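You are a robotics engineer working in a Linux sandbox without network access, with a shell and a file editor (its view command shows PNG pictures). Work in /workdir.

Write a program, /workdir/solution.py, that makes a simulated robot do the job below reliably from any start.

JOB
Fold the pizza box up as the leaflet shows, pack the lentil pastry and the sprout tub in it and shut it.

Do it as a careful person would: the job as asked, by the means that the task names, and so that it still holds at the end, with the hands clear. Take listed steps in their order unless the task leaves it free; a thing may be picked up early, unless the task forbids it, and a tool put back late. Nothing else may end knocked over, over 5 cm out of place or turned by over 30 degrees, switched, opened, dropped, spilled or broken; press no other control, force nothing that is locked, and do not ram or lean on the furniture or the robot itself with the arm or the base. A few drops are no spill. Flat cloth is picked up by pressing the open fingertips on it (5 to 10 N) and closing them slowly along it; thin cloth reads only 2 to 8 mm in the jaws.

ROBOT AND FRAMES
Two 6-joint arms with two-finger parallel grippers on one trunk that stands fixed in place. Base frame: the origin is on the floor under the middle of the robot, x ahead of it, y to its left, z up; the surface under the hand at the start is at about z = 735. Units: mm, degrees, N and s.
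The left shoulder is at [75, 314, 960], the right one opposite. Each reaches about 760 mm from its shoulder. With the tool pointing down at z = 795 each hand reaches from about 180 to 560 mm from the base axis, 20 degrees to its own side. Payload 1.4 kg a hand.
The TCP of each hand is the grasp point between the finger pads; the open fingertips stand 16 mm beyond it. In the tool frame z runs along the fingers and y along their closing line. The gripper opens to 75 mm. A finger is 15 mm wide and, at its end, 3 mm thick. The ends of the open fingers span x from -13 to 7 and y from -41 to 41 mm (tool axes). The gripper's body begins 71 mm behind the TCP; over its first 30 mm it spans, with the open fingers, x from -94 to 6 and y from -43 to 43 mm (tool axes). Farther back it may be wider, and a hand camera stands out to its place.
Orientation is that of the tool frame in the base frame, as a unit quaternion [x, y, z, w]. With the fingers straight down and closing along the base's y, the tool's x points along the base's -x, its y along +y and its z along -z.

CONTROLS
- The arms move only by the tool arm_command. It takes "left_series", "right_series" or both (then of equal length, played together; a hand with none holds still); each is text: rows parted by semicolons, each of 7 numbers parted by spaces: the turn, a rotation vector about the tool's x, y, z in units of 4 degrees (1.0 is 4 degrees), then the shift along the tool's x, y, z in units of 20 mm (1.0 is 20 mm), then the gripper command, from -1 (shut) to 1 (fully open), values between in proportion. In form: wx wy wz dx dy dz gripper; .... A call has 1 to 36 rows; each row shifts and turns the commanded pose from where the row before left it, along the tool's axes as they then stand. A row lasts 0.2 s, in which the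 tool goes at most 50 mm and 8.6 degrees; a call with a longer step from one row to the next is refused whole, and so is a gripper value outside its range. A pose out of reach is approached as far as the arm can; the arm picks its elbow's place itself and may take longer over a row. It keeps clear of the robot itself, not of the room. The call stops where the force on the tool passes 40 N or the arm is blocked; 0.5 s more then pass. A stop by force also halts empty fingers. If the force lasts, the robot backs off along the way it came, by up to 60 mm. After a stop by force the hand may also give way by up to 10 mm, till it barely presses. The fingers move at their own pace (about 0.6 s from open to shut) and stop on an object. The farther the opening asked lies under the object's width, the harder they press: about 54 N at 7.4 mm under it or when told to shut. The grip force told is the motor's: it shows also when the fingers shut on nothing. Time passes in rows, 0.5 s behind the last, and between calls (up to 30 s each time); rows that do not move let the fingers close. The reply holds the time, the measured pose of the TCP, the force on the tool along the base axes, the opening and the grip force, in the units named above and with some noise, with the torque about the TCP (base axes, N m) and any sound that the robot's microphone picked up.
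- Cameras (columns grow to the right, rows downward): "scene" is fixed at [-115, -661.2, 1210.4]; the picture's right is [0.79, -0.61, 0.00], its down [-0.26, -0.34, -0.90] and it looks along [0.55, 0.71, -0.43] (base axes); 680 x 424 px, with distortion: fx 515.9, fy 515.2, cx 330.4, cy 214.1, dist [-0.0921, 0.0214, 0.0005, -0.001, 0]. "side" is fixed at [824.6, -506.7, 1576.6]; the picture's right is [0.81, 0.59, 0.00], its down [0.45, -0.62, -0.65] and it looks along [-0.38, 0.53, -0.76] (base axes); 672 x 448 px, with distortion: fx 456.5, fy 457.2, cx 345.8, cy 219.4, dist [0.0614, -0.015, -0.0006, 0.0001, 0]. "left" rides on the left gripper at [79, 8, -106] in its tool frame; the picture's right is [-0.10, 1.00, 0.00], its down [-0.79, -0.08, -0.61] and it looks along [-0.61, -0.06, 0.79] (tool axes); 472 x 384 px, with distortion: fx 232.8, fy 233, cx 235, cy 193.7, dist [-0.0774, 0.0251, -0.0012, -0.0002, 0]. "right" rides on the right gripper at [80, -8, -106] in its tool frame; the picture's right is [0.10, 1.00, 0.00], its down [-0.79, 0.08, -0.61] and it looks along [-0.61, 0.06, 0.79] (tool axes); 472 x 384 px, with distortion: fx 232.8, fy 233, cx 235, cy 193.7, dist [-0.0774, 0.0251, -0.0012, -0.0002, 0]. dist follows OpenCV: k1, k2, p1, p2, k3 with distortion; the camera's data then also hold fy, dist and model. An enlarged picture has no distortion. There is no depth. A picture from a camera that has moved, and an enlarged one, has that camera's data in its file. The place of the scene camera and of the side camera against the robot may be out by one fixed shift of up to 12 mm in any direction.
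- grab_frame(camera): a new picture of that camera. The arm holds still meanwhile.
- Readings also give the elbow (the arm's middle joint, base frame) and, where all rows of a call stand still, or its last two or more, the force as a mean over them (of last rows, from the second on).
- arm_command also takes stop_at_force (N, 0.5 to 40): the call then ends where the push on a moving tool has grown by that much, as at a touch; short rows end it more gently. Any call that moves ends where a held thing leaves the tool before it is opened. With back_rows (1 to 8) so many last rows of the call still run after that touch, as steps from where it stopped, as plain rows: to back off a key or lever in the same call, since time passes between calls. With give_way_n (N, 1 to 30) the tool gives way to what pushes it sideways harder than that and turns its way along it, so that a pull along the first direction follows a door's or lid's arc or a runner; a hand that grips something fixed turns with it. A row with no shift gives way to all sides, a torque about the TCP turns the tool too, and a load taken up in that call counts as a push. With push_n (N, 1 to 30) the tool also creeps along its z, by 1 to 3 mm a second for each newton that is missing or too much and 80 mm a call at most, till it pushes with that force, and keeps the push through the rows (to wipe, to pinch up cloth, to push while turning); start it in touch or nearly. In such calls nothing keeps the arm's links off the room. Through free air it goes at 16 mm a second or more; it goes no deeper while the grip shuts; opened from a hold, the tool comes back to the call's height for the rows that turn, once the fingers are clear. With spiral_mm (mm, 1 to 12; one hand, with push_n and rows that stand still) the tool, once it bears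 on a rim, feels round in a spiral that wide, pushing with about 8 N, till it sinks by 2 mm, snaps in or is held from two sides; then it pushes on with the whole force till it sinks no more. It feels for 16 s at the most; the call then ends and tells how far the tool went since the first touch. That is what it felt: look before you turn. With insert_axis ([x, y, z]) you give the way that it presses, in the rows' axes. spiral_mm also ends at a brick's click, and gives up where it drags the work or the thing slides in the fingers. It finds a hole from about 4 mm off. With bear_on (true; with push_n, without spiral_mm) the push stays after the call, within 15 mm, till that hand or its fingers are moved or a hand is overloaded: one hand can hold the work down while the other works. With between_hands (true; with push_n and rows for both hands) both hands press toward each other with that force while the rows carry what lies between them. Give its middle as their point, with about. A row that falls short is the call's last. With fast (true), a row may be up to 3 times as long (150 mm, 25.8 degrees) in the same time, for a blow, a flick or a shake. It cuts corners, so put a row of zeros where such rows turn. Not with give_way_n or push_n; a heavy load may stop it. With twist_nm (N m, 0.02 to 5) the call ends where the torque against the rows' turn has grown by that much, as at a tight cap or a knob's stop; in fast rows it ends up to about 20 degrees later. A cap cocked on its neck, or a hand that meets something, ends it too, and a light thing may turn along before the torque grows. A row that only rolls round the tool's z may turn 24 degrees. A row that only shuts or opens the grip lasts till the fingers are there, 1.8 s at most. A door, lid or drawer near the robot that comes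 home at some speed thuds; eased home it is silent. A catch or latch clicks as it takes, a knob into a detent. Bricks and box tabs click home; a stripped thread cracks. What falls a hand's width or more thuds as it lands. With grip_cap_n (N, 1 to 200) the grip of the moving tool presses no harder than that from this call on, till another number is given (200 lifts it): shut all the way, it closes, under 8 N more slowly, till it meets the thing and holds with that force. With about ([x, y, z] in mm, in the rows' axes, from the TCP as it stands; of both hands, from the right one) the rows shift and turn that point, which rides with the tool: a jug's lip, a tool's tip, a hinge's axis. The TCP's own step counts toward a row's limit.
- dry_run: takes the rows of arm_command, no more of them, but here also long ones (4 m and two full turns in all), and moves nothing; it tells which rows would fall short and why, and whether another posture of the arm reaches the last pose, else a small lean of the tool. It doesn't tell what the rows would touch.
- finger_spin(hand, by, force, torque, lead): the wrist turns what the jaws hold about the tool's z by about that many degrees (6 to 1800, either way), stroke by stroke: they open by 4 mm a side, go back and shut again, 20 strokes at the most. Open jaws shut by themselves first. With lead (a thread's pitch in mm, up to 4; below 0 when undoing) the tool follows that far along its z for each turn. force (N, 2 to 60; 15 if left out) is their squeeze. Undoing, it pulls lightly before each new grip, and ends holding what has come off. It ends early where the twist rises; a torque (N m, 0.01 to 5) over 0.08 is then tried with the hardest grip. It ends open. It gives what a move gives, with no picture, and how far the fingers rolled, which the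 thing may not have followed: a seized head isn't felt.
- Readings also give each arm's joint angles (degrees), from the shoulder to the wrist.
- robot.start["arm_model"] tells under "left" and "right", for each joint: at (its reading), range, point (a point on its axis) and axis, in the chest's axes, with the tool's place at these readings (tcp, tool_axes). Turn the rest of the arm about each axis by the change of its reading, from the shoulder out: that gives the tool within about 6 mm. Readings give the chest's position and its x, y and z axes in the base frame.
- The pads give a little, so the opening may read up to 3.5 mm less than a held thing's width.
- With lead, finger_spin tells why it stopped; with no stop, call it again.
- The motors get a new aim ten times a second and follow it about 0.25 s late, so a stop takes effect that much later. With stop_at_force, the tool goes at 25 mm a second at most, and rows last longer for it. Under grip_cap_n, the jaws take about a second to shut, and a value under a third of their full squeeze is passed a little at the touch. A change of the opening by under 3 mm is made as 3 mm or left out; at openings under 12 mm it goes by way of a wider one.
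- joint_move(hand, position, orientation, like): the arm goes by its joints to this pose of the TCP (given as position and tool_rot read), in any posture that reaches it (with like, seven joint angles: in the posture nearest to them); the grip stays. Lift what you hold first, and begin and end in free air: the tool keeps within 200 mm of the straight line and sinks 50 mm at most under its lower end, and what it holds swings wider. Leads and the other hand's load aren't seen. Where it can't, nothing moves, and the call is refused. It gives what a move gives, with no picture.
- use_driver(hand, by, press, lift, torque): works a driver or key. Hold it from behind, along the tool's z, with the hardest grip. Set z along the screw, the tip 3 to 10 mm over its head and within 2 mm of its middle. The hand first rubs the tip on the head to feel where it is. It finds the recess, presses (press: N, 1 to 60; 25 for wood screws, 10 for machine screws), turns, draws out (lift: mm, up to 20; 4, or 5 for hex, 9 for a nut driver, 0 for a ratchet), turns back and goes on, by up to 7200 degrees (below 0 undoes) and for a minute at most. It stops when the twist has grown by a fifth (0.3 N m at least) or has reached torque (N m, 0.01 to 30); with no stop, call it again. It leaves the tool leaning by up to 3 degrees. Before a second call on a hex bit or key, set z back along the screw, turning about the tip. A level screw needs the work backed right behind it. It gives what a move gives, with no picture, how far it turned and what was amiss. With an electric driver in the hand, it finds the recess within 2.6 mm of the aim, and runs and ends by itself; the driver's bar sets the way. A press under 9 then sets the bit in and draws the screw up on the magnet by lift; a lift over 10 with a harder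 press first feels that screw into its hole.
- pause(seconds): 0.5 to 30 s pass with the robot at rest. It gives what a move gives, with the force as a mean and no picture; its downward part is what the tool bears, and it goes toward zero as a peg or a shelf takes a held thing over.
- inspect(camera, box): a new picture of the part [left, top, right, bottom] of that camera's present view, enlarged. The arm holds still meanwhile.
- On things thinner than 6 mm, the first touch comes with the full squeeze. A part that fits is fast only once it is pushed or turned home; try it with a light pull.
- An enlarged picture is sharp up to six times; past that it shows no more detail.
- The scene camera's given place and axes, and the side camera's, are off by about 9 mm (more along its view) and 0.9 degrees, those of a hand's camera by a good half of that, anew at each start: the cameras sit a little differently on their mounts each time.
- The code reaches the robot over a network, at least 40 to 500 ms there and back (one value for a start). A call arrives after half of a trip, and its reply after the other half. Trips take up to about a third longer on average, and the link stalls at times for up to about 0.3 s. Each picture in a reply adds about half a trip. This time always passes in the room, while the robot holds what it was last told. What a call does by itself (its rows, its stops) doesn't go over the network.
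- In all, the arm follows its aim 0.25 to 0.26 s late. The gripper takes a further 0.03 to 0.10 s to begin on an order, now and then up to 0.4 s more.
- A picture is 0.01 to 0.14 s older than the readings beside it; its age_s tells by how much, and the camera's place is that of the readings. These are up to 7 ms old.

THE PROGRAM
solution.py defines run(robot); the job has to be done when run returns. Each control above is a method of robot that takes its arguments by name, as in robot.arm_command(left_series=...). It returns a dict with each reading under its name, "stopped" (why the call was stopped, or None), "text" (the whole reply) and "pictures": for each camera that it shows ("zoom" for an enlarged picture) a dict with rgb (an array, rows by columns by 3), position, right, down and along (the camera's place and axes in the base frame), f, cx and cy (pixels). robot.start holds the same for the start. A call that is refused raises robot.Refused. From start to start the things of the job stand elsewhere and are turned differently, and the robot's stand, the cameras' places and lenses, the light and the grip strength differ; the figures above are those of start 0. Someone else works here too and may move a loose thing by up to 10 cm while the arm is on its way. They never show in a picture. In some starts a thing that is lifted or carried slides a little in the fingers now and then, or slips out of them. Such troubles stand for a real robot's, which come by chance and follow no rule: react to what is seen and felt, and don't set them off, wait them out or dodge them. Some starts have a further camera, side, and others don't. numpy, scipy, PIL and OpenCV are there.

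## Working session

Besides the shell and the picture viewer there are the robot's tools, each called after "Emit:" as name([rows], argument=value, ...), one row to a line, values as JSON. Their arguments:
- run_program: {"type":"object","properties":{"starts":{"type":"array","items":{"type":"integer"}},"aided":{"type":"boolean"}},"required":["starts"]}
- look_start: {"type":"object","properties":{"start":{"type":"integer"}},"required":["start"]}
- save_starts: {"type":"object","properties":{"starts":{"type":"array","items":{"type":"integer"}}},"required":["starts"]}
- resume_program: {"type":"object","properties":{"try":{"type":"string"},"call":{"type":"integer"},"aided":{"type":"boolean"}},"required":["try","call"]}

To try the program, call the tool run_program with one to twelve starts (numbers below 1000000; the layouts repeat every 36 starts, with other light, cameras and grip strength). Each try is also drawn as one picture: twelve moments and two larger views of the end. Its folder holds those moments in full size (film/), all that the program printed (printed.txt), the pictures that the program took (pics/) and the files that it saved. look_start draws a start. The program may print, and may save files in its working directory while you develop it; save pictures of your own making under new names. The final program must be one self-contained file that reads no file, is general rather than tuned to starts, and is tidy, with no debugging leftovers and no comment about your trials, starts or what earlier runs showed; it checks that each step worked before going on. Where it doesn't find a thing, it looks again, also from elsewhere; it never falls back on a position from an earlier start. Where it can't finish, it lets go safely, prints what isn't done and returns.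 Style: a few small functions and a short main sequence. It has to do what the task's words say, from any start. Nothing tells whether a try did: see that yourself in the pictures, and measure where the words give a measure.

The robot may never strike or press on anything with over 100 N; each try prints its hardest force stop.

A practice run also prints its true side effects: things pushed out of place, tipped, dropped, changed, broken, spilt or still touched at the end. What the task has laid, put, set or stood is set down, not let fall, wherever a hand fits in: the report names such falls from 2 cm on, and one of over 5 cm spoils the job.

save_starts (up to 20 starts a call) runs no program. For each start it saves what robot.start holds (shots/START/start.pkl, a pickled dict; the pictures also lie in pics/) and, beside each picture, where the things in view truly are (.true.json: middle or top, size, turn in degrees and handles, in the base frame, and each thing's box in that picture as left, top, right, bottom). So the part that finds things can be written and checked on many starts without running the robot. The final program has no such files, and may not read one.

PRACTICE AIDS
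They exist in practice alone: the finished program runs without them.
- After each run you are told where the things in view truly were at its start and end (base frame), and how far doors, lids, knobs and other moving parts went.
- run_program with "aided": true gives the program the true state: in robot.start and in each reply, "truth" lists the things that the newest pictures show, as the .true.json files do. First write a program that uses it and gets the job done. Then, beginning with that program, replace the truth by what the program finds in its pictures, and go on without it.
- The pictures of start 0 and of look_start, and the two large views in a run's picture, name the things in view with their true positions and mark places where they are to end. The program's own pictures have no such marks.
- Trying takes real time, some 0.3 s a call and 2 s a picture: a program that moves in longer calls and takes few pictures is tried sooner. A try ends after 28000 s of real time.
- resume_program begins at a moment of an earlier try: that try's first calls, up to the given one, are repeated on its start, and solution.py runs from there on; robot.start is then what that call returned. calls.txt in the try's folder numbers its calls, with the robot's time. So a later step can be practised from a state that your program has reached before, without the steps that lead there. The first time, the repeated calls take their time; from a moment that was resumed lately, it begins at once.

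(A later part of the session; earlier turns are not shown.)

Emit:
run_program(starts=[1081,1120,1157,1194,1231,1268,1305,1342,1379,1416,1455,1492], aided=false)

```text
start 1081: the program ran to its end; ended at 1590 s after 796 calls; force stops 0; side effects: none; picture: runs/081_start1081/film.png
truly, at the start (base frame, mm): pizza box middle [508.0, -192.0, 736.0], turned 177.0 degrees; lentil pastry middle [459.0, 140.0, 749.0], turned -78.0 degrees; pizza box inside top [508.0, -194.0, 738.0], turned 177.0 degrees; sprout tub middle [558.0, 76.0, 752.0], turned -91.0 degrees; pizza box right lid wing middle [395.0, -416.0, 736.0], turned to 0.0 degrees (shut 90.0, open 0.0); pizza box right front ear middle [403.0, -69.0, 736.0], turned to -0.0 degrees (shut 90.0, open 0.0); pizza box right back ear middle [391.0, -302.0, 736.0], turned to 0.0 degrees (shut 90.0, open 0.0); pizza box inner wall middle [517.0, -23.0, 736.0], turned to 0.0 degrees (shut 90.0, open 0.0); pizza box lid flap middle [490.0, -524.0, 736.0], turned to 0.0 degrees (shut 90.0, open 0.0); pizza box lid middle [496.0, -418.0, 736.0], turned to 0.0 degrees (shut 90.0, open 0.0); pizza box wall top middle [515.0, -49.0, 736.0], turned to -0.0 degrees (shut 90.0, open 0.0); pizza box front wall middle [514.0, -77.0, 736.0], turned to -0.0 degrees (shut 90.0, open 0.0); pizza box back wall middle [501.0, -308.0, 736.0], turned to -0.0 degrees (shut 90.0, open 0.0); pizza box right side middle [397.0, -187.0, 736.0], turned to 0.0 degrees (shut 90.0, open 0.0); pizza box left lid wing middle [596.0, -427.0, 736.0], turned to 0.0 degrees (shut 90.0, open 0.0); pizza box left front ear middle [624.0, -81.0, 736.0], turned to -0.0 degrees (shut 90.0, open 0.0)
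truly, at the end (base frame, mm): pizza box middle [385.0, -52.0, 736.0], turned -179.0 degrees; lentil pastry middle [349.0, -60.0, 752.0], turned -91.0 degrees; pizza box inside top [385.0, -54.0, 738.0], turned -179.0 degrees; sprout tub middle [420.0, -39.0, 755.0], turned -111.0 degrees; pizza box wall top middle [383.0, 36.0, 785.0], turned to 86.8 degrees (shut 90.0, open 0.0); pizza box front wall middle [383.0, 39.0, 761.0], turned to 89.4 degrees (shut 90.0, open 0.0); pizza box inner wall middle [383.0, 32.0, 761.0], turned to 92.3 degrees (shut 90.0, open 0.0); pizza box lid flap middle [383.0, 28.0, 763.0], turned to 86.6 degrees (shut 90.0, open 0.0); pizza box right front ear middle [326.0, 35.0, 761.0], turned to 89.6 degrees (shut 90.0, open 0.0); pizza box back wall middle [387.0, -145.0, 761.0], turned to 87.4 degrees (shut 90.0, open 0.0); pizza box right back ear middle [327.0, -142.0, 761.0], turned to 89.5 degrees (shut 90.0, open 0.0); pizza box left front ear middle [441.0, 37.0, 761.0], turned to 89.6 degrees (shut 90.0, open 0.0); pizza box left back ear middle [446.0, -140.0, 761.0], turned to 89.4 degrees (shut 90.0, open 0.0); pizza box lid middle [385.0, -60.0, 784.0], turned to 93.1 degrees (shut 90.0, open 0.0); pizza box right lid wing middle [303.0, -58.0, 765.0], turned to 90.4 degrees (shut 90.0, open 0.0); pizza box right side middle [298.0, -54.0, 761.0], turned to 89.3 degrees (shut 90.0, open 0.0)
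truly, parts that move: pizza box right lid wing turns from 90 (shut) to 0 (open) degrees: 0 at the start, 0 to 157.2 on the way, 90.4 at the end; pizza box right front ear turns from 90 (shut) to 0 (open) degrees: -0 at the start, -12.6 to 137.2 on the way, 89.6 at the end; pizza box right back ear turns from 90 (shut) to 0 (open) degrees: 0 at the start, -12.5 to 160.5 on the way, 89.5 at the end; pizza box inner wall turns from 90 (shut) to 0 (open) degrees: 0 at the start, 0 to 108.3 on the way, 92.3 at the end; pizza box lid flap turns from 90 (shut) to 0 (open) degrees: 0 at the start, -17.9 to 113.7 on the way, 86.6 at the end; pizza box lid turns from 90 (shut) to 0 (open) degrees: 0 at the start, -1.2 to 93.1 on the way, 93.1 at the end; pizza box wall top turns from 90 (shut) to 0 (open) degrees: -0 at the start, -0.3 to 98.6 on the way, 86.8 at the end; pizza box front wall turns from 90 (shut) to 0 (open) degrees: -0 at the start, -1.6 to 91.1 on the way, 89.4 at the end

start 1120: the program ran to its end; ended at 1452 s after 759 calls; force stops 1, the hardest at 42 N; side effects: none; picture: runs/081_start1120/film.png
truly, at the start (base frame, mm): pizza box middle [452.0, -78.0, 736.0], turned 179.0 degrees; lentil pastry middle [352.0, 185.0, 749.0], turned -69.0 degrees; pizza box inside top [452.0, -80.0, 738.0], turned 179.0 degrees; sprout tub middle [504.0, 222.0, 752.0], turned -95.0 degrees; pizza box right lid wing middle [346.0, -305.0, 736.0], turned to 0.0 degrees (shut 90.0, open 0.0); pizza box lid flap middle [444.0, -411.0, 736.0], turned to 0.0 degrees (shut 90.0, open 0.0); pizza box lid middle [446.0, -305.0, 736.0], turned to 0.0 degrees (shut 90.0, open 0.0); pizza box right back ear middle [339.0, -191.0, 736.0],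 turned to 0.0 degrees (shut 90.0, open 0.0); pizza box back wall middle [449.0, -194.0, 736.0], turned to -0.0 degrees (shut 90.0, open 0.0); pizza box left lid wing middle [547.0, -310.0, 736.0], turned to 0.0 degrees (shut 90.0, open 0.0); pizza box right side middle [341.0, -76.0, 736.0], turned to 0.0 degrees (shut 90.0, open 0.0)
truly, at the end (base frame, mm): pizza box middle [382.0, -51.0, 736.0], turned 178.0 degrees; lentil pastry middle [345.0, -59.0, 752.0], turned -90.0 degrees; pizza box inside top [382.0, -53.0, 738.0], turned 178.0 degrees; sprout tub middle [419.0, -40.0, 755.0], turned -130.0 degrees; pizza box wall top middle [385.0, 37.0, 785.0], turned to 86.3 degrees (shut 90.0, open 0.0); pizza box front wall middle [385.0, 41.0, 761.0], turned to 89.4 degrees (shut 90.0, open 0.0); pizza box right front ear middle [327.0, 39.0, 761.0], turned to 89.6 degrees (shut 90.0, open 0.0); pizza box inner wall middle [384.0, 33.0, 761.0], turned to 92.8 degrees (shut 90.0, open 0.0); pizza box back wall middle [380.0, -144.0, 761.0], turned to 87.4 degrees (shut 90.0, open 0.0); pizza box lid flap middle [384.0, 29.0, 761.0], turned to 86.0 degrees (shut 90.0, open 0.0); pizza box right back ear middle [320.0, -138.0, 761.0], turned to 89.5 degrees (shut 90.0, open 0.0); pizza box left front ear middle [442.0, 36.0, 761.0], turned to 89.6 degrees (shut 90.0, open 0.0); pizza box left back ear middle [439.0, -141.0, 760.0], turned to 89.4 degrees (shut 90.0, open 0.0); pizza box lid middle [382.0, -58.0, 783.0], turned to 93.7 degrees (shut 90.0, open 0.0); pizza box right lid wing middle [300.0, -53.0, 764.0], turned to 90.4 degrees (shut 90.0, open 0.0); pizza box right side middle [295.0, -49.0, 761.0], turned to 89.4 degrees (shut 90.0, open 0.0)
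truly, parts that move: pizza box right lid wing turns from 90 (shut) to 0 (open) degrees: 0 at the start, 0 to 157.1 on the way, 90.4 at the end; pizza box lid flap turns from 90 (shut) to 0 (open) degrees: 0 at the start, -16.4 to 114.3 on the way, 86 at the end; pizza box lid turns from 90 (shut) to 0 (open) degrees: 0 at the start, -1.2 to 93.7 on the way, 93.7 at the end; pizza box right back ear turns from 90 (shut) to 0 (open) degrees: 0 at the start, -16.2 to 160.5 on the way, 89.5 at the end; pizza box back wall turns from 90 (shut) to 0 (open) degrees: -0 at the start, -1.8 to 90.5 on the way, 87.4 at the end; pizza box left lid wing turns from 90 (shut) to 0 (open) degrees: 0 at the start, 0 to 158.4 on the way, 90.7 at the end; pizza box right side turns from 90 (shut) to 0 (open) degrees: 0 at the start, 0 to 142.9 on the way, 89.4 at the end; pizza box left back ear turns from 90 (shut) to 0 (open) degrees: 0 at the start, -49.7 to 159.3 on the way, 89.4 at the end

start 1157: the program ran to its end; ended at 1362 s after 876 calls; force stops 1, the hardest at 47 N; side effects: none; picture: runs/081_start1157/film.png
truly, at the start (base frame, mm): pizza box middle [515.0, -180.0, 736.0], turned 178.0 degrees; lentil pastry middle [402.0, 122.0, 749.0], turned -94.0 degrees; pizza box inside top [515.0, -181.0, 738.0], turned 178.0 degrees; sprout tub middle [571.0, 140.0, 752.0], turned -123.0 degrees; pizza box right side middle [405.0, -176.0, 736.0], turned to 0.0 degrees (shut 90.0, open 0.0); pizza box right front ear middle [408.0, -59.0, 736.0], turned to -0.0 degrees (shut 90.0, open 0.0); pizza box inner wall middle [520.0, -10.0, 736.0], turned to 0.0 degrees (shut 90.0, open 0.0); pizza box right back ear middle [401.0, -292.0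, 736.0], turned to 0.0 degrees (shut 90.0, open 0.0); pizza box wall top middle [519.0, -37.0, 736.0], turned to -0.0 degrees (shut 90.0, open 0.0); pizza box front wall middle [519.0, -64.0, 736.0], turned to -0.0 degrees (shut 90.0, open 0.0); pizza box back wall middle [512.0, -295.0, 736.0], turned to -0.0 degrees (shut 90.0, open 0.0); pizza box right lid wing middle [408.0, -406.0, 736.0], turned to 0.0 degrees (shut 90.0, open 0.0); pizza box left side middle [626.0, -183.0, 736.0], turned to 0.0 degrees (shut 90.0, open 0.0); pizza box left front ear middle [629.0, -66.0, 736.0], turned to -0.0 degrees (shut 90.0, open 0.0); pizza box lid middle [508.0, -406.0, 736.0], turned to 0.0 degrees (shut 90.0, open 0.0); pizza box left back ear middle [622.0, -298.0, 736.0], turned to 0.0 degrees (shut 90.0, open 0.0)
truly, at the end (base frame, mm): pizza box middle [386.0, -40.0, 736.0], turned -178.0 degrees; lentil pastry middle [348.0, -45.0, 752.0], turned -90.0 degrees; pizza box inside top [386.0, -42.0, 738.0], turned -178.0 degrees; sprout tub middle [418.0, -25.0, 755.0], turned -149.0 degrees; pizza box wall top middle [383.0, 48.0, 785.0], turned to 86.1 degrees (shut 90.0, open 0.0); pizza box front wall middle [383.0, 51.0, 761.0], turned to 89.4 degrees (shut 90.0, open 0.0); pizza box inner wall middle [383.0, 44.0, 761.0], turned to 93.1 degrees (shut 90.0, open 0.0); pizza box lid flap middle [384.0, 40.0, 763.0], turned to 86.6 degrees (shut 90.0, open 0.0); pizza box right front ear middle [326.0, 46.0, 761.0], turned to 89.6 degrees (shut 90.0, open 0.0); pizza box left front ear middle [441.0, 49.0, 761.0], turned to 89.6 degrees (shut 90.0, open 0.0); pizza box back wall middle [388.0, -133.0, 761.0], turned to 87.4 degrees (shut 90.0, open 0.0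); pizza box right back ear middle [328.0, -130.0, 761.0], turned to 89.5 degrees (shut 90.0, open 0.0); pizza box left back ear middle [448.0, -127.0, 761.0], turned to 89.4 degrees (shut 90.0, open 0.0); pizza box lid middle [386.0, -48.0, 784.0], turned to 93.0 degrees (shut 90.0, open 0.0); pizza box right lid wing middle [304.0, -47.0, 765.0], turned to 91.1 degrees (shut 90.0, open 0.0); pizza box right side middle [299.0, -43.0, 761.0], turned to 89.3 degrees (shut 90.0, open 0.0)
truly, parts that move: pizza box right side turns from 90 (shut) to 0 (open) degrees: 0 at the start, 0 to 141.7 on the way, 89.3 at the end; pizza box right front ear turns from 90 (shut) to 0 (open) degrees: -0 at the start, -15 to 138.2 on the way, 89.6 at the end; pizza box inner wall turns from 90 (shut) to 0 (open) degrees: 0 at the start, 0 to 110.2 on the way, 93.1 at the end; pizza box right back ear turns from 90 (shut) to 0 (open) degrees: 0 at the start, -15 to 161.4 on the way, 89.5 at the end; pizza box wall top turns from 90 (shut) to 0 (open) degrees: -0 at the start, -0.3 to 98.3 on the way, 86.1 at the end; pizza box front wall turns from 90 (shut) to 0 (open) degrees: -0 at the start, -0.6 to 91 on the way, 89.4 at the end; pizza box back wall turns from 90 (shut) to 0 (open) degrees: -0 at the start, -1.2 to 90.5 on the way, 87.4 at the end; pizza box right lid wing turns from 90 (shut) to 0 (open) degrees: 0 at the start, 0 to 158.5 on the way, 91.1 at the end

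start 1194: the program ran to its end; ended at 1336 s after 711 calls; force stops 0; side effects: none; picture: runs/081_start1194/film.png
truly, at the start (base frame, mm): pizza box middle [447.0, -69.0, 736.0], turned 169.0 degrees; lentil pastry middle [358.0, 202.0, 749.0], turned -108.0 degrees; pizza box inside top [447.0, -71.0, 738.0], turned 169.0 degrees; sprout tub middle [471.0, 216.0, 752.0], turned -102.0 degrees; pizza box right side middle [339.0, -47.0, 736.0], turned to 0.0 degrees (shut 90.0, open 0.0); pizza box right back ear middle [316.0, -160.0, 736.0], turned to 0.0 degrees (shut 90.0, open 0.0); pizza box back wall middle [424.0, -183.0, 736.0], turned to -0.0 degrees (shut 90.0, open 0.0); pizza box right front ear middle [362.0, 68.0, 736.0], turned to -0.0 degrees (shut 90.0, open 0.0); pizza box right lid wing middle [303.0, -274.0, 736.0], turned to 0.0 degrees (shut 90.0, open 0.0); pizza box front wall middle [470.0, 44.0, 736.0], turned to -0.0 degrees (shut 90.0, open 0.0); pizza box lid middle [402.0, -291.0, 736.0], turned to 0.0 degrees (shut 90.0, open 0.0); pizza box wall top middle [476.0, 71.0, 736.0], turned to -0.0 degrees (shut 90.0, open 0.0); pizza box left side middle [556.0, -91.0, 736.0], turned to 0.0 degrees (shut 90.0, open 0.0); pizza box left back ear middle [532.0, -204.0, 736.0], turned to 0.0 degrees (shut 90.0, open 0.0); pizza box inner wall middle [481.0, 97.0, 736.0], turned to 0.0 degrees (shut 90.0, open 0.0); pizza box left front ear middle [579.0, 24.0, 736.0], turned to -0.0 degrees (shut 90.0, open 0.0)
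truly, at the end (base frame, mm): pizza box middle [379.0, -53.0, 736.0], turned 180.0 degrees; lentil pastry middle [343.0, -64.0, 752.0], turned -88.0 degrees; pizza box inside top [379.0, -55.0, 738.0], turned 180.0 degrees; sprout tub middle [413.0, -40.0, 755.0], turned -135.0 degrees; pizza box wall top middle [380.0, 35.0, 785.0], turned to 87.2 degrees (shut 90.0, open 0.0); pizza box front wall middle [380.0, 38.0, 761.0], turned to 89.4 degrees (shut 90.0, open 0.0); pizza box back wall middle [378.0, -146.0, 761.0], turned to 87.4 degrees (shut 90.0, open 0.0); pizza box inner wall middle [380.0, 31.0, 761.0], turned to 91.9 degrees (shut 90.0, open 0.0); pizza box right front ear middle [322.0, 35.0, 761.0], turned to 89.6 degrees (shut 90.0, open 0.0); pizza box right back ear middle [319.0, -141.0, 761.0], turned to 89.5 degrees (shut 90.0, open 0.0); pizza box lid flap middle [380.0, 27.0, 762.0], turned to 86.2 degrees (shut 90.0, open 0.0); pizza box left front ear middle [437.0, 34.0, 761.0], turned to 89.6 degrees (shut 90.0, open 0.0); pizza box left back ear middle [438.0, -142.0, 761.0], turned to 89.4 degrees (shut 90.0, open 0.0); pizza box lid middle [379.0, -61.0, 783.0], turned to 93.5 degrees (shut 90.0, open 0.0); pizza box right lid wing middle [297.0, -57.0, 764.0], turned to 90.4 degrees (shut 90.0, open 0.0); pizza box right side middle [292.0, -53.0, 761.0], turned to 89.3 degrees (shut 90.0, open 0.0)
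truly, parts that move: pizza box right side turns from 90 (shut) to 0 (open) degrees: 0 at the start, 0 to 144.2 on the way, 89.3 at the end; pizza box right back ear turns from 90 (shut) to 0 (open) degrees: 0 at the start, -22.4 to 160.8 on the way, 89.5 at the end; pizza box back wall turns from 90 (shut) to 0 (open) degrees: -0 at the start, -1.4 to 90.5 on the way, 87.4 at the end; pizza box right front ear turns from 90 (shut) to 0 (open) degrees: -0 at the start, -22.4 to 138 on the way, 89.6 at the end; pizza box right lid wing turns from 90 (shut) to 0 (open) degrees: 0 at the start, 0 to 158.1 on the way, 90.4 at the end; pizza box front wall turns from 90 (shut) to 0 (open) degrees: -0 at the start, -2.1 to 90.8 on the way, 89.4 at the end; pizza box lid turns from 90 (shut) to 0 (open) degrees: 0 at the start, -1.1 to 93.5 on the way, 93.5 at the end; pizza box wall top turns from 90 (shut) to 0 (open) degrees: -0 at the start, -0.3 to 98.4 on the way, 87.2 at the end

start 1231: the program ran to its end; ended at 1246 s after 769 calls; force stops 0; side effects: none; picture: runs/081_start1231/film.png
truly, at the start (base frame, mm): pizza box middle [469.0, -141.0, 736.0], turned 161.0 degrees; lentil pastry middle [380.0, 144.0, 749.0], turned -90.0 degrees; pizza box inside top [468.0, -143.0, 738.0], turned 161.0 degrees; sprout tub middle [513.0, 114.0, 752.0], turned -117.0 degrees; pizza box right back ear middle [326.0, -213.0, 736.0], turned to 0.0 degrees (shut 90.0, open 0.0); pizza box back wall middle [430.0, -250.0, 736.0], turned to -0.0 degrees (shut 90.0, open 0.0); pizza box right side middle [364.0, -104.0, 736.0], turned to 0.0 degrees (shut 90.0, open 0.0); pizza box right lid wing middle [297.0, -324.0, 736.0], turned to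 0.0 degrees (shut 90.0, open 0.0); pizza box lid middle [393.0, -355.0, 736.0], turned to 0.0 degrees (shut 90.0, open 0.0); pizza box right front ear middle [404.0, 6.0, 736.0], turned to -0.0 degrees (shut 90.0, open 0.0); pizza box left back ear middle [534.0, -287.0, 736.0], turned to 0.0 degrees (shut 90.0, open 0.0); pizza box left side middle [573.0, -178.0, 736.0], turned to 0.0 degrees (shut 90.0, open 0.0); pizza box left lid wing middle [487.0, -391.0, 736.0], turned to 0.0 degrees (shut 90.0, open 0.0); pizza box front wall middle [507.0, -32.0, 736.0], turned to -0.0 degrees (shut 90.0, open 0.0); pizza box lid flap middle [358.0, -454.0, 736.0], turned to 0.0 degrees (shut 90.0, open 0.0); pizza box wall top middle [516.0, -6.0, 736.0], turned to -0.0 degrees (shut 90.0, open 0.0)
truly, at the end (base frame, mm): pizza box middle [381.0, -58.0, 736.0], turned -179.0 degrees; lentil pastry middle [347.0, -62.0, 752.0], turned -89.0 degrees; pizza box inside top [382.0, -60.0, 738.0], turned -179.0 degrees; sprout tub middle [419.0, -43.0, 755.0], turned -136.0 degrees; pizza box wall top middle [381.0, 31.0, 785.0], turned to 85.3 degrees (shut 90.0, open 0.0); pizza box front wall middle [381.0, 34.0, 761.0], turned to 89.4 degrees (shut 90.0, open 0.0); pizza box back wall middle [382.0, -151.0, 761.0], turned to 87.4 degrees (shut 90.0, open 0.0); pizza box inner wall middle [381.0, 27.0, 761.0], turned to 93.8 degrees (shut 90.0, open 0.0); pizza box right back ear middle [323.0, -147.0, 761.0], turned to 89.5 degrees (shut 90.0, open 0.0); pizza box right front ear middle [323.0, 30.0, 761.0], turned to 89.6 degrees (shut 90.0, open 0.0); pizza box lid flap middle [381.0, 22.0, 763.0], turned to 86.4 degrees (shut 90.0, open 0.0); pizza box left front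 ear middle [438.0, 31.0, 761.0], turned to 89.6 degrees (shut 90.0, open 0.0); pizza box left back ear middle [442.0, -146.0, 761.0], turned to 89.4 degrees (shut 90.0, open 0.0); pizza box lid middle [382.0, -65.0, 783.0], turned to 93.3 degrees (shut 90.0, open 0.0); pizza box right lid wing middle [300.0, -63.0, 765.0], turned to 90.7 degrees (shut 90.0, open 0.0); pizza box right side middle [295.0, -59.0, 761.0], turned to 89.3 degrees (shut 90.0, open 0.0)
truly, parts that move: pizza box right back ear turns from 90 (shut) to 0 (open) degrees: 0 at the start, -23.8 to 160.4 on the way, 89.5 at the end; pizza box back wall turns from 90 (shut) to 0 (open) degrees: -0 at the start, -1.5 to 90.5 on the way, 87.4 at the end; pizza box right side turns from 90 (shut) to 0 (open) degrees: 0 at the start, 0 to 144.8 on the way, 89.3 at the end; pizza box right lid wing turns from 90 (shut) to 0 (open) degrees: 0 at the start, 0 to 158.6 on the way, 90.7 at the end; pizza box lid turns from 90 (shut) to 0 (open) degrees: 0 at the start, -1.1 to 93.3 on the way, 93.3 at the end; pizza box right front ear turns from 90 (shut) to 0 (open) degrees: -0 at the start, -23.9 to 137.8 on the way, 89.6 at the end; pizza box left back ear turns from 90 (shut) to 0 (open) degrees: 0 at the start, -49.5 to 159.2 on the way, 89.4 at the end; pizza box left side turns from 90 (shut) to 0 (open) degrees: 0 at the start, 0 to 152.1 on the way, 89.4 at the end

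start 1268: the program ran to its end; ended at 1062 s after 648 calls; force stops 0; side effects: none; picture: runs/081_start1268/film.png
truly, at the start (base frame, mm): pizza box middle [459.0, -26.0, 736.0], turned 177.0 degrees; lentil pastry middle [419.0, 258.0, 749.0], turned -103.0 degrees; pizza box inside top [459.0, -28.0, 738.0], turned 177.0 degrees; sprout tub middle [550.0, 248.0, 752.0], turned -110.0 degrees; pizza box right back ear middle [342.0, -134.0, 736.0], turned to 0.0 degrees (shut 90.0, open 0.0); pizza box right side middle [349.0, -19.0, 736.0], turned to 0.0 degrees (shut 90.0, open 0.0); pizza box back wall middle [452.0, -142.0, 736.0], turned to -0.0 degrees (shut 90.0, open 0.0); pizza box right lid wing middle [345.0, -249.0, 736.0], turned to 0.0 degrees (shut 90.0, open 0.0); pizza box lid middle [446.0, -252.0, 736.0], turned to 0.0 degrees (shut 90.0, open 0.0); pizza box right front ear middle [356.0, 98.0, 736.0], turned to -0.0 degrees (shut 90.0, open 0.0); pizza box front wall middle [466.0, 90.0, 736.0], turned to -0.0 degrees (shut 90.0, open 0.0); pizza box left back ear middle [563.0, -148.0, 736.0], turned to 0.0 degrees (shut 90.0, open 0.0); pizza box left side middle [570.0, -33.0, 736.0], turned to 0.0 degrees (shut 90.0, open 0.0); pizza box wall top middle [468.0, 117.0, 736.0], turned to -0.0 degrees (shut 90.0, open 0.0); pizza box left lid wing middle [546.0, -261.0, 736.0], turned to 0.0 degrees (shut 90.0, open 0.0); pizza box lid flap middle [439.0, -358.0, 736.0], turned to 0.0 degrees (shut 90.0, open 0.0)
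truly, at the end (base frame, mm): pizza box middle [385.0, -48.0, 736.0], turned -180.0 degrees; lentil pastry middle [349.0, -49.0, 752.0], turned 89.0 degrees; pizza box inside top [385.0, -49.0, 738.0], turned -180.0 degrees; sprout tub middle [420.0, -34.0, 755.0], turned -149.0 degrees; pizza box wall top middle [384.0, 41.0, 785.0], turned to 86.0 degrees (shut 90.0, open 0.0); pizza box front wall middle [384.0, 44.0, 761.0], turned to 89.4 degrees (shut 90.0, open 0.0); pizza box inner wall middle [384.0, 37.0, 761.0], turned to 93.1 degrees (shut 90.0, open 0.0); pizza box right front ear middle [327.0, 40.0, 761.0], turned to 89.6 degrees (shut 90.0, open 0.0); pizza box lid flap middle [384.0, 33.0, 763.0], turned to 86.6 degrees (shut 90.0, open 0.0); pizza box back wall middle [385.0, -140.0, 761.0], turned to 87.6 degrees (shut 90.0, open 0.0); pizza box left front ear middle [442.0, 41.0, 761.0], turned to 89.6 degrees (shut 90.0, open 0.0); pizza box right back ear middle [325.0, -136.0, 761.0], turned to 89.7 degrees (shut 90.0, open 0.0); pizza box left back ear middle [445.0, -136.0, 761.0], turned to 89.7 degrees (shut 90.0, open 0.0); pizza box lid middle [385.0, -55.0, 784.0], turned to 93.1 degrees (shut 90.0, open 0.0); pizza box right lid wing middle [303.0, -52.0, 765.0], turned to 90.3 degrees (shut 90.0, open 0.0); pizza box right side middle [298.0, -48.0, 761.0], turned to 89.3 degrees (shut 90.0, open 0.0)
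truly, parts that move: pizza box right back ear turns from 90 (shut) to 0 (open) degrees: 0 at the start, -18.9 to 160.2 on the way, 89.7 at the end; pizza box right side turns from 90 (shut) to 0 (open) degrees: 0 at the start, 0 to 143 on the way, 89.3 at the end; pizza box back wall turns from 90 (shut) to 0 (open) degrees: -0 at the start, -1.6 to 90.5 on the way, 87.6 at the end; pizza box right lid wing turns from 90 (shut) to 0 (open) degrees: 0 at the start, 0 to 157.5 on the way, 90.3 at the end; pizza box lid turns from 90 (shut) to 0 (open) degrees: 0 at the start, -1.1 to 93.1 on the way, 93.1 at the end; pizza box right front ear turns from 90 (shut) to 0 (open) degrees: -0 at the start, -19 to 137.7 on the way, 89.6 at the end; pizza box front wall turns from 90 (shut) to 0 (open) degrees: -0 at the start, -4.3 to 90.8 on the way, 89.4 at the end; pizza box left back ear turns from 90 (shut) to 0 (open) degrees: 0 at the start, -39.6 to 160.8 on the way, 89.7 at the end

start 1305: the program ran to its end; ended at 234 s after 166 calls; force stops 0; side effects: none; picture: runs/081_start1305/film.png
truly, at the start (base frame, mm): pizza box middle [395.0, -236.0, 736.0], turned -170.0 degrees; lentil pastry middle [271.0, 89.0, 749.0], turned -109.0 degrees; pizza box inside top [395.0, -238.0, 738.0], turned -170.0 degrees; sprout tub middle [446.0, 68.0, 752.0], turned -74.0 degrees; pizza box inner wall middle [366.0, -68.0, 736.0], turned to 0.0 degrees (shut 90.0, open 0.0); pizza box right side middle [286.0, -255.0, 736.0], turned to 0.0 degrees (shut 90.0, open 0.0); pizza box wall top middle [370.0, -95.0, 736.0], turned to -0.0 degrees (shut 90.0, open 0.0); pizza box right back ear middle [306.0, -368.0, 736.0], turned to 0.0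 degrees (shut 90.0, open 0.0); pizza box back wall middle [415.0, -350.0, 736.0], turned to -0.0 degrees (shut 90.0, open 0.0); pizza box right front ear middle [266.0, -139.0, 736.0], turned to -0.0 degrees (shut 90.0, open 0.0); pizza box front wall middle [375.0, -122.0, 736.0], turned to -0.0 degrees (shut 90.0, open 0.0); pizza box left side middle [504.0, -217.0, 736.0], turned to 0.0 degrees (shut 90.0, open 0.0); pizza box left back ear middle [523.0, -331.0, 736.0], turned to 0.0 degrees (shut 90.0, open 0.0); pizza box right lid wing middle [335.0, -479.0, 736.0], turned to 0.0 degrees (shut 90.0, open 0.0); pizza box lid middle [433.0, -459.0, 736.0], turned to 0.0 degrees (shut 90.0, open 0.0); pizza box left front ear middle [484.0, -101.0, 736.0], turned to -0.0 degrees (shut 90.0, open 0.0)
truly, at the end (base frame, mm): pizza box middle [395.0, -236.0, 736.0], turned -170.0 degrees; lentil pastry middle [219.0, 16.0, 750.0], turned -112.0 degrees; pizza box inside top [395.0, -238.0, 738.0], turned -170.0 degrees; sprout tub middle [445.0, 205.0, 752.0], turned -57.0 degrees; pizza box inner wall middle [366.0, -68.0, 736.0], turned to 0.0 degrees (shut 90.0, open 0.0); pizza box right front ear middle [266.0, -139.0, 736.0], turned to -0.0 degrees (shut 90.0, open 0.0); pizza box wall top middle [370.0, -95.0, 736.0], turned to -0.0 degrees (shut 90.0, open 0.0); pizza box back wall middle [415.0, -350.0, 736.0], turned to -0.0 degrees (shut 90.0, open 0.0); pizza box right back ear middle [306.0, -368.0, 736.0], turned to 0.0 degrees (shut 90.0, open 0.0); pizza box front wall middle [375.0, -122.0, 736.0], turned to -0.0 degrees (shut 90.0, open 0.0); pizza box lid middle [433.0, -459.0, 736.0], turned to 0.0 degrees (shut 90.0, open 0.0); pizza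 box right lid wing middle [335.0, -479.0, 736.0], turned to 0.0 degrees (shut 90.0, open 0.0); pizza box right side middle [286.0, -255.0, 736.0], turned to 0.0 degrees (shut 90.0, open 0.0); pizza box left back ear middle [523.0, -331.0, 736.0], turned to 0.0 degrees (shut 90.0, open 0.0); pizza box left lid wing middle [533.0, -445.0, 736.0], turned to 0.0 degrees (shut 90.0, open 0.0); pizza box left side middle [504.0, -217.0, 736.0], turned to 0.0 degrees (shut 90.0, open 0.0)
truly, parts that move: pizza box inner wall turns from 90 (shut) to 0 (open) degrees: 0 at the start, 0 to 0 on the way, 0 at the end; pizza box right side turns from 90 (shut) to 0 (open) degrees: 0 at the start, 0 to 0 on the way, 0 at the end; pizza box wall top turns from 90 (shut) to 0 (open) degrees: -0 at the start, -0 to -0 on the way, -0 at the end; pizza box right back ear turns from 90 (shut) to 0 (open) degrees: 0 at the start, 0 to 0 on the way, 0 at the end; pizza box back wall turns from 90 (shut) to 0 (open) degrees: -0 at the start, -0 to -0 on the way, -0 at the end; pizza box right front ear turns from 90 (shut) to 0 (open) degrees: -0 at the start, -0 to -0 on the way, -0 at the end; pizza box front wall turns from 90 (shut) to 0 (open) degrees: -0 at the start, -0 to -0 on the way, -0 at the end; pizza box left side turns from 90 (shut) to 0 (open) degrees: 0 at the start, 0 to 0 on the way, 0 at the end

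start 1342: the program ran to its end; ended at 1215 s after 648 calls; force stops 0; side effects: none; picture: runs/081_start1342/film.png
truly, at the start (base frame, mm): pizza box middle [408.0, -42.0, 736.0], turned -171.0 degrees; lentil pastry middle [320.0, 252.0, 749.0], turned -65.0 degrees; pizza box inside top [409.0, -44.0, 738.0], turned -171.0 degrees; sprout tub middle [474.0, 246.0, 752.0], turned -120.0 degrees; pizza box right side middle [299.0, -60.0, 736.0], turned to 0.0 degrees (shut 90.0, open 0.0); pizza box right back ear middle [318.0, -174.0, 736.0], turned to 0.0 degrees (shut 90.0, open 0.0); pizza box back wall middle [427.0, -156.0, 736.0], turned to -0.0 degrees (shut 90.0, open 0.0); pizza box right front ear middle [280.0, 56.0, 736.0], turned to -0.0 degrees (shut 90.0, open 0.0); pizza box front wall middle [389.0, 72.0, 736.0], turned to -0.0 degrees (shut 90.0, open 0.0); pizza box right lid wing middle [347.0, -285.0, 736.0], turned to 0.0 degrees (shut 90.0, open 0.0); pizza box wall top middle [385.0, 99.0, 736.0], turned to -0.0 degrees (shut 90.0, open 0.0); pizza box left side middle [517.0, -24.0, 736.0], turned to 0.0 degrees (shut 90.0, open 0.0); pizza box lid middle [446.0, -265.0, 736.0], turned to 0.0 degrees (shut 90.0, open 0.0); pizza box inner wall middle [380.0, 126.0, 736.0], turned to 0.0 degrees (shut 90.0, open 0.0); pizza box left back ear middle [536.0, -137.0, 736.0], turned to 0.0 degrees (shut 90.0, open 0.0); pizza box left front ear middle [498.0, 92.0, 736.0], turned to -0.0 degrees (shut 90.0, open 0.0)
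truly, at the end (base frame, mm): pizza box middle [392.0, -45.0, 736.0], turned -179.0 degrees; lentil pastry middle [354.0, -47.0, 752.0], turned -89.0 degrees; pizza box inside top [392.0, -46.0, 738.0], turned -179.0 degrees; sprout tub middle [425.0, -28.0, 755.0], turned -155.0 degrees; pizza box wall top middle [390.0, 44.0, 785.0], turned to 86.2 degrees (shut 90.0, open 0.0); pizza box front wall middle [390.0, 47.0, 761.0], turned to 89.4 degrees (shut 90.0, open 0.0); pizza box inner wall middle [390.0, 40.0, 761.0], turned to 92.9 degrees (shut 90.0, open 0.0); pizza box right front ear middle [333.0, 43.0, 761.0], turned to 89.6 degrees (shut 90.0, open 0.0); pizza box lid flap middle [390.0, 35.0, 761.0], turned to 85.8 degrees (shut 90.0, open 0.0); pizza box back wall middle [393.0, -137.0, 761.0], turned to 87.5 degrees (shut 90.0, open 0.0); pizza box right back ear middle [333.0, -134.0, 761.0], turned to 89.6 degrees (shut 90.0, open 0.0); pizza box left front ear middle [447.0, 45.0, 761.0], turned to 89.6 degrees (shut 90.0, open 0.0); pizza box left back ear middle [453.0, -132.0, 761.0], turned to 89.4 degrees (shut 90.0, open 0.0); pizza box lid middle [392.0, -52.0, 782.0], turned to 93.9 degrees (shut 90.0, open 0.0); pizza box right lid wing middle [310.0, -50.0, 764.0], turned to 90.8 degrees (shut 90.0, open 0.0); pizza box right side middle [305.0, -46.0, 761.0], turned to 89.4 degrees (shut 90.0, open 0.0)
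truly, parts that move: pizza box right side turns from 90 (shut) to 0 (open) degrees: 0 at the start, 0 to 142 on the way, 89.4 at the end; pizza box right back ear turns from 90 (shut) to 0 (open) degrees: 0 at the start, -16.4 to 160.7 on the way, 89.6 at the end; pizza box back wall turns from 90 (shut) to 0 (open) degrees: -0 at the start, -2.2 to 90.5 on the way, 87.5 at the end; pizza box right front ear turns from 90 (shut) to 0 (open) degrees: -0 at the start, -16.4 to 137.4 on the way, 89.6 at the end; pizza box front wall turns from 90 (shut) to 0 (open) degrees: -0 at the start, -3.1 to 90.8 on the way, 89.4 at the end; pizza box right lid wing turns from 90 (shut) to 0 (open) degrees: 0 at the start, 0 to 159.8 on the way, 90.8 at the end; pizza box wall top turns from 90 (shut) to 0 (open) degrees: -0 at the start, -0 to 98.5 on the way, 86.2 at the end; pizza box left side turns from 90 (shut) to 0 (open) degrees: 0 at the start, 0 to 154.3 on the way, 89.9 at the end

start 1379: the program ran to its end; ended at 1325 s after 769 calls; force stops 0; side effects: none; picture: runs/081_start1379/film.png
truly, at the start (base frame, mm): pizza box middle [462.0, -93.0, 736.0], turned 175.0 degrees; lentil pastry middle [353.0, 211.0, 749.0], turned -105.0 degrees; pizza box inside top [461.0, -94.0, 738.0], turned 175.0 degrees; sprout tub middle [520.0, 181.0, 752.0], turned -64.0 degrees; pizza box right lid wing middle [341.0, -312.0, 736.0], turned to 0.0 degrees (shut 90.0, open 0.0); pizza box lid flap middle [432.0, -424.0, 736.0], turned to 0.0 degrees (shut 90.0, open 0.0); pizza box right front ear middle [362.0, 34.0, 736.0], turned to -0.0 degrees (shut 90.0, open 0.0); pizza box lid middle [442.0, -318.0, 736.0], turned to 0.0 degrees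 (shut 90.0, open 0.0); pizza box inner wall middle [477.0, 77.0, 736.0], turned to 0.0 degrees (shut 90.0, open 0.0); pizza box wall top middle [474.0, 50.0, 736.0], turned to -0.0 degrees (shut 90.0, open 0.0); pizza box right back ear middle [341.0, -198.0, 736.0], turned to 0.0 degrees (shut 90.0, open 0.0); pizza box front wall middle [472.0, 23.0, 736.0], turned to -0.0 degrees (shut 90.0, open 0.0); pizza box right side middle [351.0, -83.0, 736.0], turned to 0.0 degrees (shut 90.0, open 0.0); pizza box left lid wing middle [542.0, -330.0, 736.0], turned to 0.0 degrees (shut 90.0, open 0.0); pizza box back wall middle [451.0, -208.0, 736.0], turned to -0.0 degrees (shut 90.0, open 0.0); pizza box left front ear middle [582.0, 15.0, 736.0], turned to -0.0 degrees (shut 90.0, open 0.0)
truly, at the end (base frame, mm): pizza box middle [387.0, -54.0, 736.0], turned -180.0 degrees; lentil pastry middle [351.0, -61.0, 752.0], turned -90.0 degrees; pizza box inside top [387.0, -56.0, 738.0], turned -180.0 degrees; sprout tub middle [422.0, -39.0, 755.0], turned -94.0 degrees; pizza box wall top middle [387.0, 34.0, 785.0], turned to 86.2 degrees (shut 90.0, open 0.0); pizza box front wall middle [387.0, 37.0, 761.0], turned to 89.4 degrees (shut 90.0, open 0.0); pizza box back wall middle [388.0, -147.0, 761.0], turned to 87.4 degrees (shut 90.0, open 0.0); pizza box inner wall middle [387.0, 30.0, 761.0], turned to 93.0 degrees (shut 90.0, open 0.0); pizza box right back ear middle [328.0, -143.0, 761.0], turned to 89.6 degrees (shut 90.0, open 0.0); pizza box right front ear middle [329.0, 34.0, 761.0], turned to 89.6 degrees (shut 90.0, open 0.0); pizza box lid flap middle [387.0, 26.0, 763.0], turned to 86.4 degrees (shut 90.0, open 0.0); pizza box left front ear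 middle [444.0, 34.0, 761.0], turned to 89.6 degrees (shut 90.0, open 0.0); pizza box left back ear middle [448.0, -142.0, 761.0], turned to 89.6 degrees (shut 90.0, open 0.0); pizza box lid middle [387.0, -61.0, 783.0], turned to 93.3 degrees (shut 90.0, open 0.0); pizza box right lid wing middle [306.0, -59.0, 765.0], turned to 90.9 degrees (shut 90.0, open 0.0); pizza box right side middle [301.0, -55.0, 761.0], turned to 89.3 degrees (shut 90.0, open 0.0)
truly, parts that move: pizza box right lid wing turns from 90 (shut) to 0 (open) degrees: 0 at the start, 0 to 158.7 on the way, 90.9 at the end; pizza box lid flap turns from 90 (shut) to 0 (open) degrees: 0 at the start, -17.5 to 113.8 on the way, 86.4 at the end; pizza box right front ear turns from 90 (shut) to 0 (open) degrees: -0 at the start, -18.2 to 138.4 on the way, 89.6 at the end; pizza box lid turns from 90 (shut) to 0 (open) degrees: 0 at the start, -1.1 to 93.3 on the way, 93.3 at the end; pizza box inner wall turns from 90 (shut) to 0 (open) degrees: 0 at the start, -0.1 to 110.8 on the way, 93 at the end; pizza box wall top turns from 90 (shut) to 0 (open) degrees: -0 at the start, -0.2 to 98.5 on the way, 86.2 at the end; pizza box right back ear turns from 90 (shut) to 0 (open) degrees: 0 at the start, -18.2 to 160.2 on the way, 89.6 at the end; pizza box front wall turns from 90 (shut) to 0 (open) degrees: -0 at the start, -3.2 to 90.8 on the way, 89.4 at the end

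start 1416: the program ran to its end; ended at 1332 s after 744 calls; force stops 1, the hardest at 47 N; side effects: none; picture: runs/081_start1416/film.png
truly, at the start (base frame, mm): pizza box middle [501.0, -88.0, 736.0], turned -168.0 degrees; lentil pastry middle [429.0, 225.0, 749.0], turned -66.0 degrees; pizza box inside top [501.0, -90.0, 738.0], turned -168.0 degrees; sprout tub middle [601.0, 161.0, 752.0], turned -95.0 degrees; pizza box right side middle [393.0, -110.0, 736.0], turned to 0.0 degrees (shut 90.0, open 0.0); pizza box right front ear middle [369.0, 5.0, 736.0], turned to -0.0 degrees (shut 90.0, open 0.0); pizza box right back ear middle [416.0, -223.0, 736.0], turned to 0.0 degrees (shut 90.0, open 0.0); pizza box inner wall middle [467.0, 79.0, 736.0], turned to 0.0 degrees (shut 90.0, open 0.0); pizza box wall top middle [472.0, 52.0, 736.0], turned to -0.0 degrees (shut 90.0, open 0.0); pizza box front wall middle [478.0, 25.0, 736.0], turned to -0.0 degrees (shut 90.0, open 0.0); pizza box back wall middle [524.0, -201.0, 736.0], turned to -0.0 degrees (shut 90.0, open 0.0); pizza box right lid wing middle [449.0, -333.0, 736.0], turned to 0.0 degrees (shut 90.0, open 0.0); pizza box left front ear middle [586.0, 49.0, 736.0], turned to -0.0 degrees (shut 90.0, open 0.0); pizza box lid middle [547.0, -310.0, 736.0], turned to 0.0 degrees (shut 90.0, open 0.0); pizza box left side middle [610.0, -66.0, 736.0], turned to 0.0 degrees (shut 90.0, open 0.0); pizza box left back ear middle [633.0, -179.0, 736.0], turned to 0.0 degrees (shut 90.0, open 0.0)
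truly, at the end (base frame, mm): pizza box middle [382.0, -48.0, 736.0], turned -180.0 degrees; lentil pastry middle [345.0, -48.0, 752.0], turned -90.0 degrees; pizza box inside top [382.0, -50.0, 738.0], turned -180.0 degrees; sprout tub middle [416.0, -33.0, 755.0], turned -124.0 degrees; pizza box wall top middle [382.0, 40.0, 785.0], turned to 87.0 degrees (shut 90.0, open 0.0); pizza box front wall middle [382.0, 44.0, 761.0], turned to 89.4 degrees (shut 90.0, open 0.0); pizza box inner wall middle [382.0, 37.0, 761.0], turned to 92.2 degrees (shut 90.0, open 0.0); pizza box right front ear middle [325.0, 40.0, 761.0], turned to 89.6 degrees (shut 90.0, open 0.0); pizza box back wall middle [383.0, -141.0, 761.0], turned to 87.5 degrees (shut 90.0, open 0.0); pizza box lid flap middle [382.0, 32.0, 761.0], turned to 85.9 degrees (shut 90.0, open 0.0); pizza box right back ear middle [323.0, -137.0, 761.0], turned to 89.5 degrees (shut 90.0, open 0.0); pizza box left front ear middle [439.0, 41.0, 761.0], turned to 89.6 degrees (shut 90.0, open 0.0); pizza box left back ear middle [443.0, -136.0, 761.0], turned to 89.4 degrees (shut 90.0, open 0.0); pizza box lid middle [382.0, -55.0, 783.0], turned to 93.8 degrees (shut 90.0, open 0.0); pizza box right lid wing middle [301.0, -53.0, 764.0], turned to 90.7 degrees (shut 90.0, open 0.0); pizza box right side middle [296.0, -49.0, 761.0], turned to 89.4 degrees (shut 90.0, open 0.0)
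truly, parts that move: pizza box right side turns from 90 (shut) to 0 (open) degrees: 0 at the start, 0 to 141.6 on the way, 89.4 at the end; pizza box right front ear turns from 90 (shut) to 0 (open) degrees: -0 at the start, -14.7 to 138.2 on the way, 89.6 at the end; pizza box right back ear turns from 90 (shut) to 0 (open) degrees: 0 at the start, -14.7 to 160.5 on the way, 89.5 at the end; pizza box inner wall turns from 90 (shut) to 0 (open) degrees: 0 at the start, 0 to 108.5 on the way, 92.2 at the end; pizza box wall top turns from 90 (shut) to 0 (open) degrees: -0 at the start, -0 to 98.6 on the way, 87 at the end; pizza box front wall turns from 90 (shut) to 0 (open) degrees: -0 at the start, -2 to 91.2 on the way, 89.4 at the end; pizza box back wall turns from 90 (shut) to 0 (open) degrees: -0 at the start, -2.5 to 90.5 on the way, 87.5 at the end; pizza box right lid wing turns from 90 (shut) to 0 (open) degrees: 0 at the start, 0 to 159.7 on the way, 90.7 at the end

start 1455: the program ran to its end; ended at 1215 s after 786 calls; force stops 1, the hardest at 40 N; side effects: none; picture: runs/081_start1455/film.png
truly, at the start (base frame, mm): pizza box middle [456.0, -83.0, 736.0], turned 172.0 degrees; lentil pastry middle [394.0, 227.0, 749.0], turned -107.0 degrees; pizza box inside top [456.0, -85.0, 738.0], turned 172.0 degrees; sprout tub middle [535.0, 170.0, 752.0], turned -112.0 degrees; pizza box lid flap middle [409.0, -412.0, 736.0], turned to 0.0 degrees (shut 90.0, open 0.0); pizza box right lid wing middle [324.0, -296.0, 736.0], turned to 0.0 degrees (shut 90.0, open 0.0); pizza box lid middle [424.0, -307.0, 736.0], turned to 0.0 degrees (shut 90.0, open 0.0); pizza box right back ear middle [330.0, -181.0, 736.0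], turned to 0.0 degrees (shut 90.0, open 0.0); pizza box left lid wing middle [523.0, -325.0, 736.0], turned to 0.0 degrees (shut 90.0, open 0.0); pizza box back wall middle [440.0, -198.0, 736.0], turned to -0.0 degrees (shut 90.0, open 0.0)
truly, at the end (base frame, mm): pizza box middle [383.0, -43.0, 736.0], turned -179.0 degrees; lentil pastry middle [348.0, -44.0, 752.0], turned 91.0 degrees; pizza box inside top [383.0, -45.0, 738.0], turned -179.0 degrees; sprout tub middle [418.0, -26.0, 755.0], turned -141.0 degrees; pizza box wall top middle [382.0, 45.0, 785.0], turned to 87.1 degrees (shut 90.0, open 0.0); pizza box front wall middle [382.0, 49.0, 761.0], turned to 89.4 degrees (shut 90.0, open 0.0); pizza box inner wall middle [382.0, 42.0, 761.0], turned to 92.0 degrees (shut 90.0, open 0.0); pizza box right front ear middle [325.0, 45.0, 761.0], turned to 89.6 degrees (shut 90.0, open 0.0); pizza box lid flap middle [383.0, 37.0, 762.0], turned to 86.3 degrees (shut 90.0, open 0.0); pizza box back wall middle [384.0, -136.0, 761.0], turned to 87.4 degrees (shut 90.0, open 0.0); pizza box left front ear middle [440.0, 46.0, 761.0], turned to 89.6 degrees (shut 90.0, open 0.0); pizza box right back ear middle [325.0, -132.0, 761.0], turned to 89.4 degrees (shut 90.0, open 0.0); pizza box left back ear middle [444.0, -131.0, 761.0], turned to 89.4 degrees (shut 90.0, open 0.0); pizza box lid middle [383.0, -50.0, 783.0], turned to 93.4 degrees (shut 90.0, open 0.0); pizza box right lid wing middle [302.0, -48.0, 764.0], turned to 90.4 degrees (shut 90.0, open 0.0); pizza box right side middle [297.0, -44.0, 761.0], turned to 89.5 degrees (shut 90.0, open 0.0)
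truly, parts that move: pizza box lid flap turns from 90 (shut) to 0 (open) degrees: 0 at the start, -17.7 to 116.3 on the way, 86.3 at the end; pizza box right lid wing turns from 90 (shut) to 0 (open) degrees: 0 at the start, 0 to 158.5 on the way, 90.4 at the end; pizza box lid turns from 90 (shut) to 0 (open) degrees: 0 at the start, -2.7 to 93.4 on the way, 93.4 at the end; pizza box right back ear turns from 90 (shut) to 0 (open) degrees: 0 at the start, -42.7 to 161.3 on the way, 89.4 at the end; pizza box left lid wing turns from 90 (shut) to 0 (open) degrees: 0 at the start, 0 to 156.7 on the way, 90.4 at the end; pizza box back wall turns from 90 (shut) to 0 (open) degrees: -0 at the start, -2.4 to 90.5 on the way, 87.4 at the end; pizza box left back ear turns from 90 (shut) to 0 (open) degrees: 0 at the start, -48.1 to 156.8 on the way, 89.4 at the end; pizza box right side turns from 90 (shut) to 0 (open) degrees: 0 at the start, 0 to 150.3 on the way, 89.5 at the end

start 1492: the program ran to its end; ended at 1136 s after 668 calls; force stops 0; side effects: none; picture: runs/081_start1492/film.png
truly, at the start (base frame, mm): pizza box middle [442.0, -81.0, 736.0], turned -169.0 degrees; lentil pastry middle [351.0, 235.0, 749.0], turned -74.0 degrees; pizza box inside top [443.0, -83.0, 738.0], turned -169.0 degrees; sprout tub middle [500.0, 196.0, 752.0], turned -95.0 degrees; pizza box right lid wing middle [389.0, -326.0, 736.0], turned to 0.0 degrees (shut 90.0, open 0.0); pizza box lid flap middle [508.0, -407.0, 736.0], turned to 0.0 degrees (shut 90.0, open 0.0); pizza box right back ear middle [357.0, -216.0, 736.0], turned to 0.0 degrees (shut 90.0, open 0.0); pizza box lid middle [487.0, -303.0, 736.0], turned to 0.0 degrees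 (shut 90.0, open 0.0); pizza box back wall middle [465.0, -195.0, 736.0], turned to -0.0 degrees (shut 90.0, open 0.0); pizza box right side middle [334.0, -103.0, 736.0], turned to 0.0 degrees (shut 90.0, open 0.0); pizza box left lid wing middle [586.0, -286.0, 736.0], turned to 0.0 degrees (shut 90.0, open 0.0)
truly, at the end (base frame, mm): pizza box middle [385.0, -45.0, 736.0], turned -179.0 degrees; lentil pastry middle [348.0, -49.0, 752.0], turned -89.0 degrees; pizza box inside top [385.0, -47.0, 738.0], turned -179.0 degrees; sprout tub middle [418.0, -30.0, 755.0], turned -125.0 degrees; pizza box wall top middle [383.0, 43.0, 785.0], turned to 87.1 degrees (shut 90.0, open 0.0); pizza box front wall middle [383.0, 46.0, 761.0], turned to 89.4 degrees (shut 90.0, open 0.0); pizza box inner wall middle [383.0, 39.0, 761.0], turned to 92.0 degrees (shut 90.0, open 0.0); pizza box right front ear middle [325.0, 42.0, 761.0], turned to 89.6 degrees (shut 90.0, open 0.0); pizza box lid flap middle [383.0, 35.0, 763.0], turned to 86.4 degrees (shut 90.0, open 0.0); pizza box left front ear middle [440.0, 44.0, 761.0], turned to 89.6 degrees (shut 90.0, open 0.0); pizza box back wall middle [387.0, -138.0, 761.0], turned to 87.4 degrees (shut 90.0, open 0.0); pizza box right back ear middle [327.0, -135.0, 761.0], turned to 89.5 degrees (shut 90.0, open 0.0); pizza box left back ear middle [446.0, -133.0, 761.0], turned to 89.4 degrees (shut 90.0, open 0.0); pizza box lid middle [385.0, -52.0, 783.0], turned to 93.3 degrees (shut 90.0, open 0.0); pizza box right lid wing middle [303.0, -51.0, 765.0], turned to 90.6 degrees (shut 90.0, open 0.0); pizza box right side middle [298.0, -47.0, 761.0], turned to 89.3 degrees (shut 90.0, open 0.0)
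truly, parts that move: pizza box right lid wing turns from 90 (shut) to 0 (open) degrees: 0 at the start, 0 to 159.7 on the way, 90.6 at the end; pizza box lid flap turns from 90 (shut) to 0 (open) degrees: 0 at the start, -16.4 to 116.5 on the way, 86.4 at the end; pizza box right back ear turns from 90 (shut) to 0 (open) degrees: 0 at the start, -17.3 to 160.6 on the way, 89.5 at the end; pizza box lid turns from 90 (shut) to 0 (open) degrees: 0 at the start, -1.2 to 93.3 on the way, 93.3 at the end; pizza box back wall turns from 90 (shut) to 0 (open) degrees: -0 at the start, -3 to 90.5 on the way, 87.4 at the end; pizza box right side turns from 90 (shut) to 0 (open) degrees: 0 at the start, 0 to 142.4 on the way, 89.3 at the end; pizza box left lid wing turns from 90 (shut) to 0 (open) degrees: 0 at the start, 0 to 158 on the way, 90.5 at the end; pizza box left back ear turns from 90 (shut) to 0 (open) degrees: 0 at the start, -50.5 to 158.6 on the way, 89.4 at the end
```

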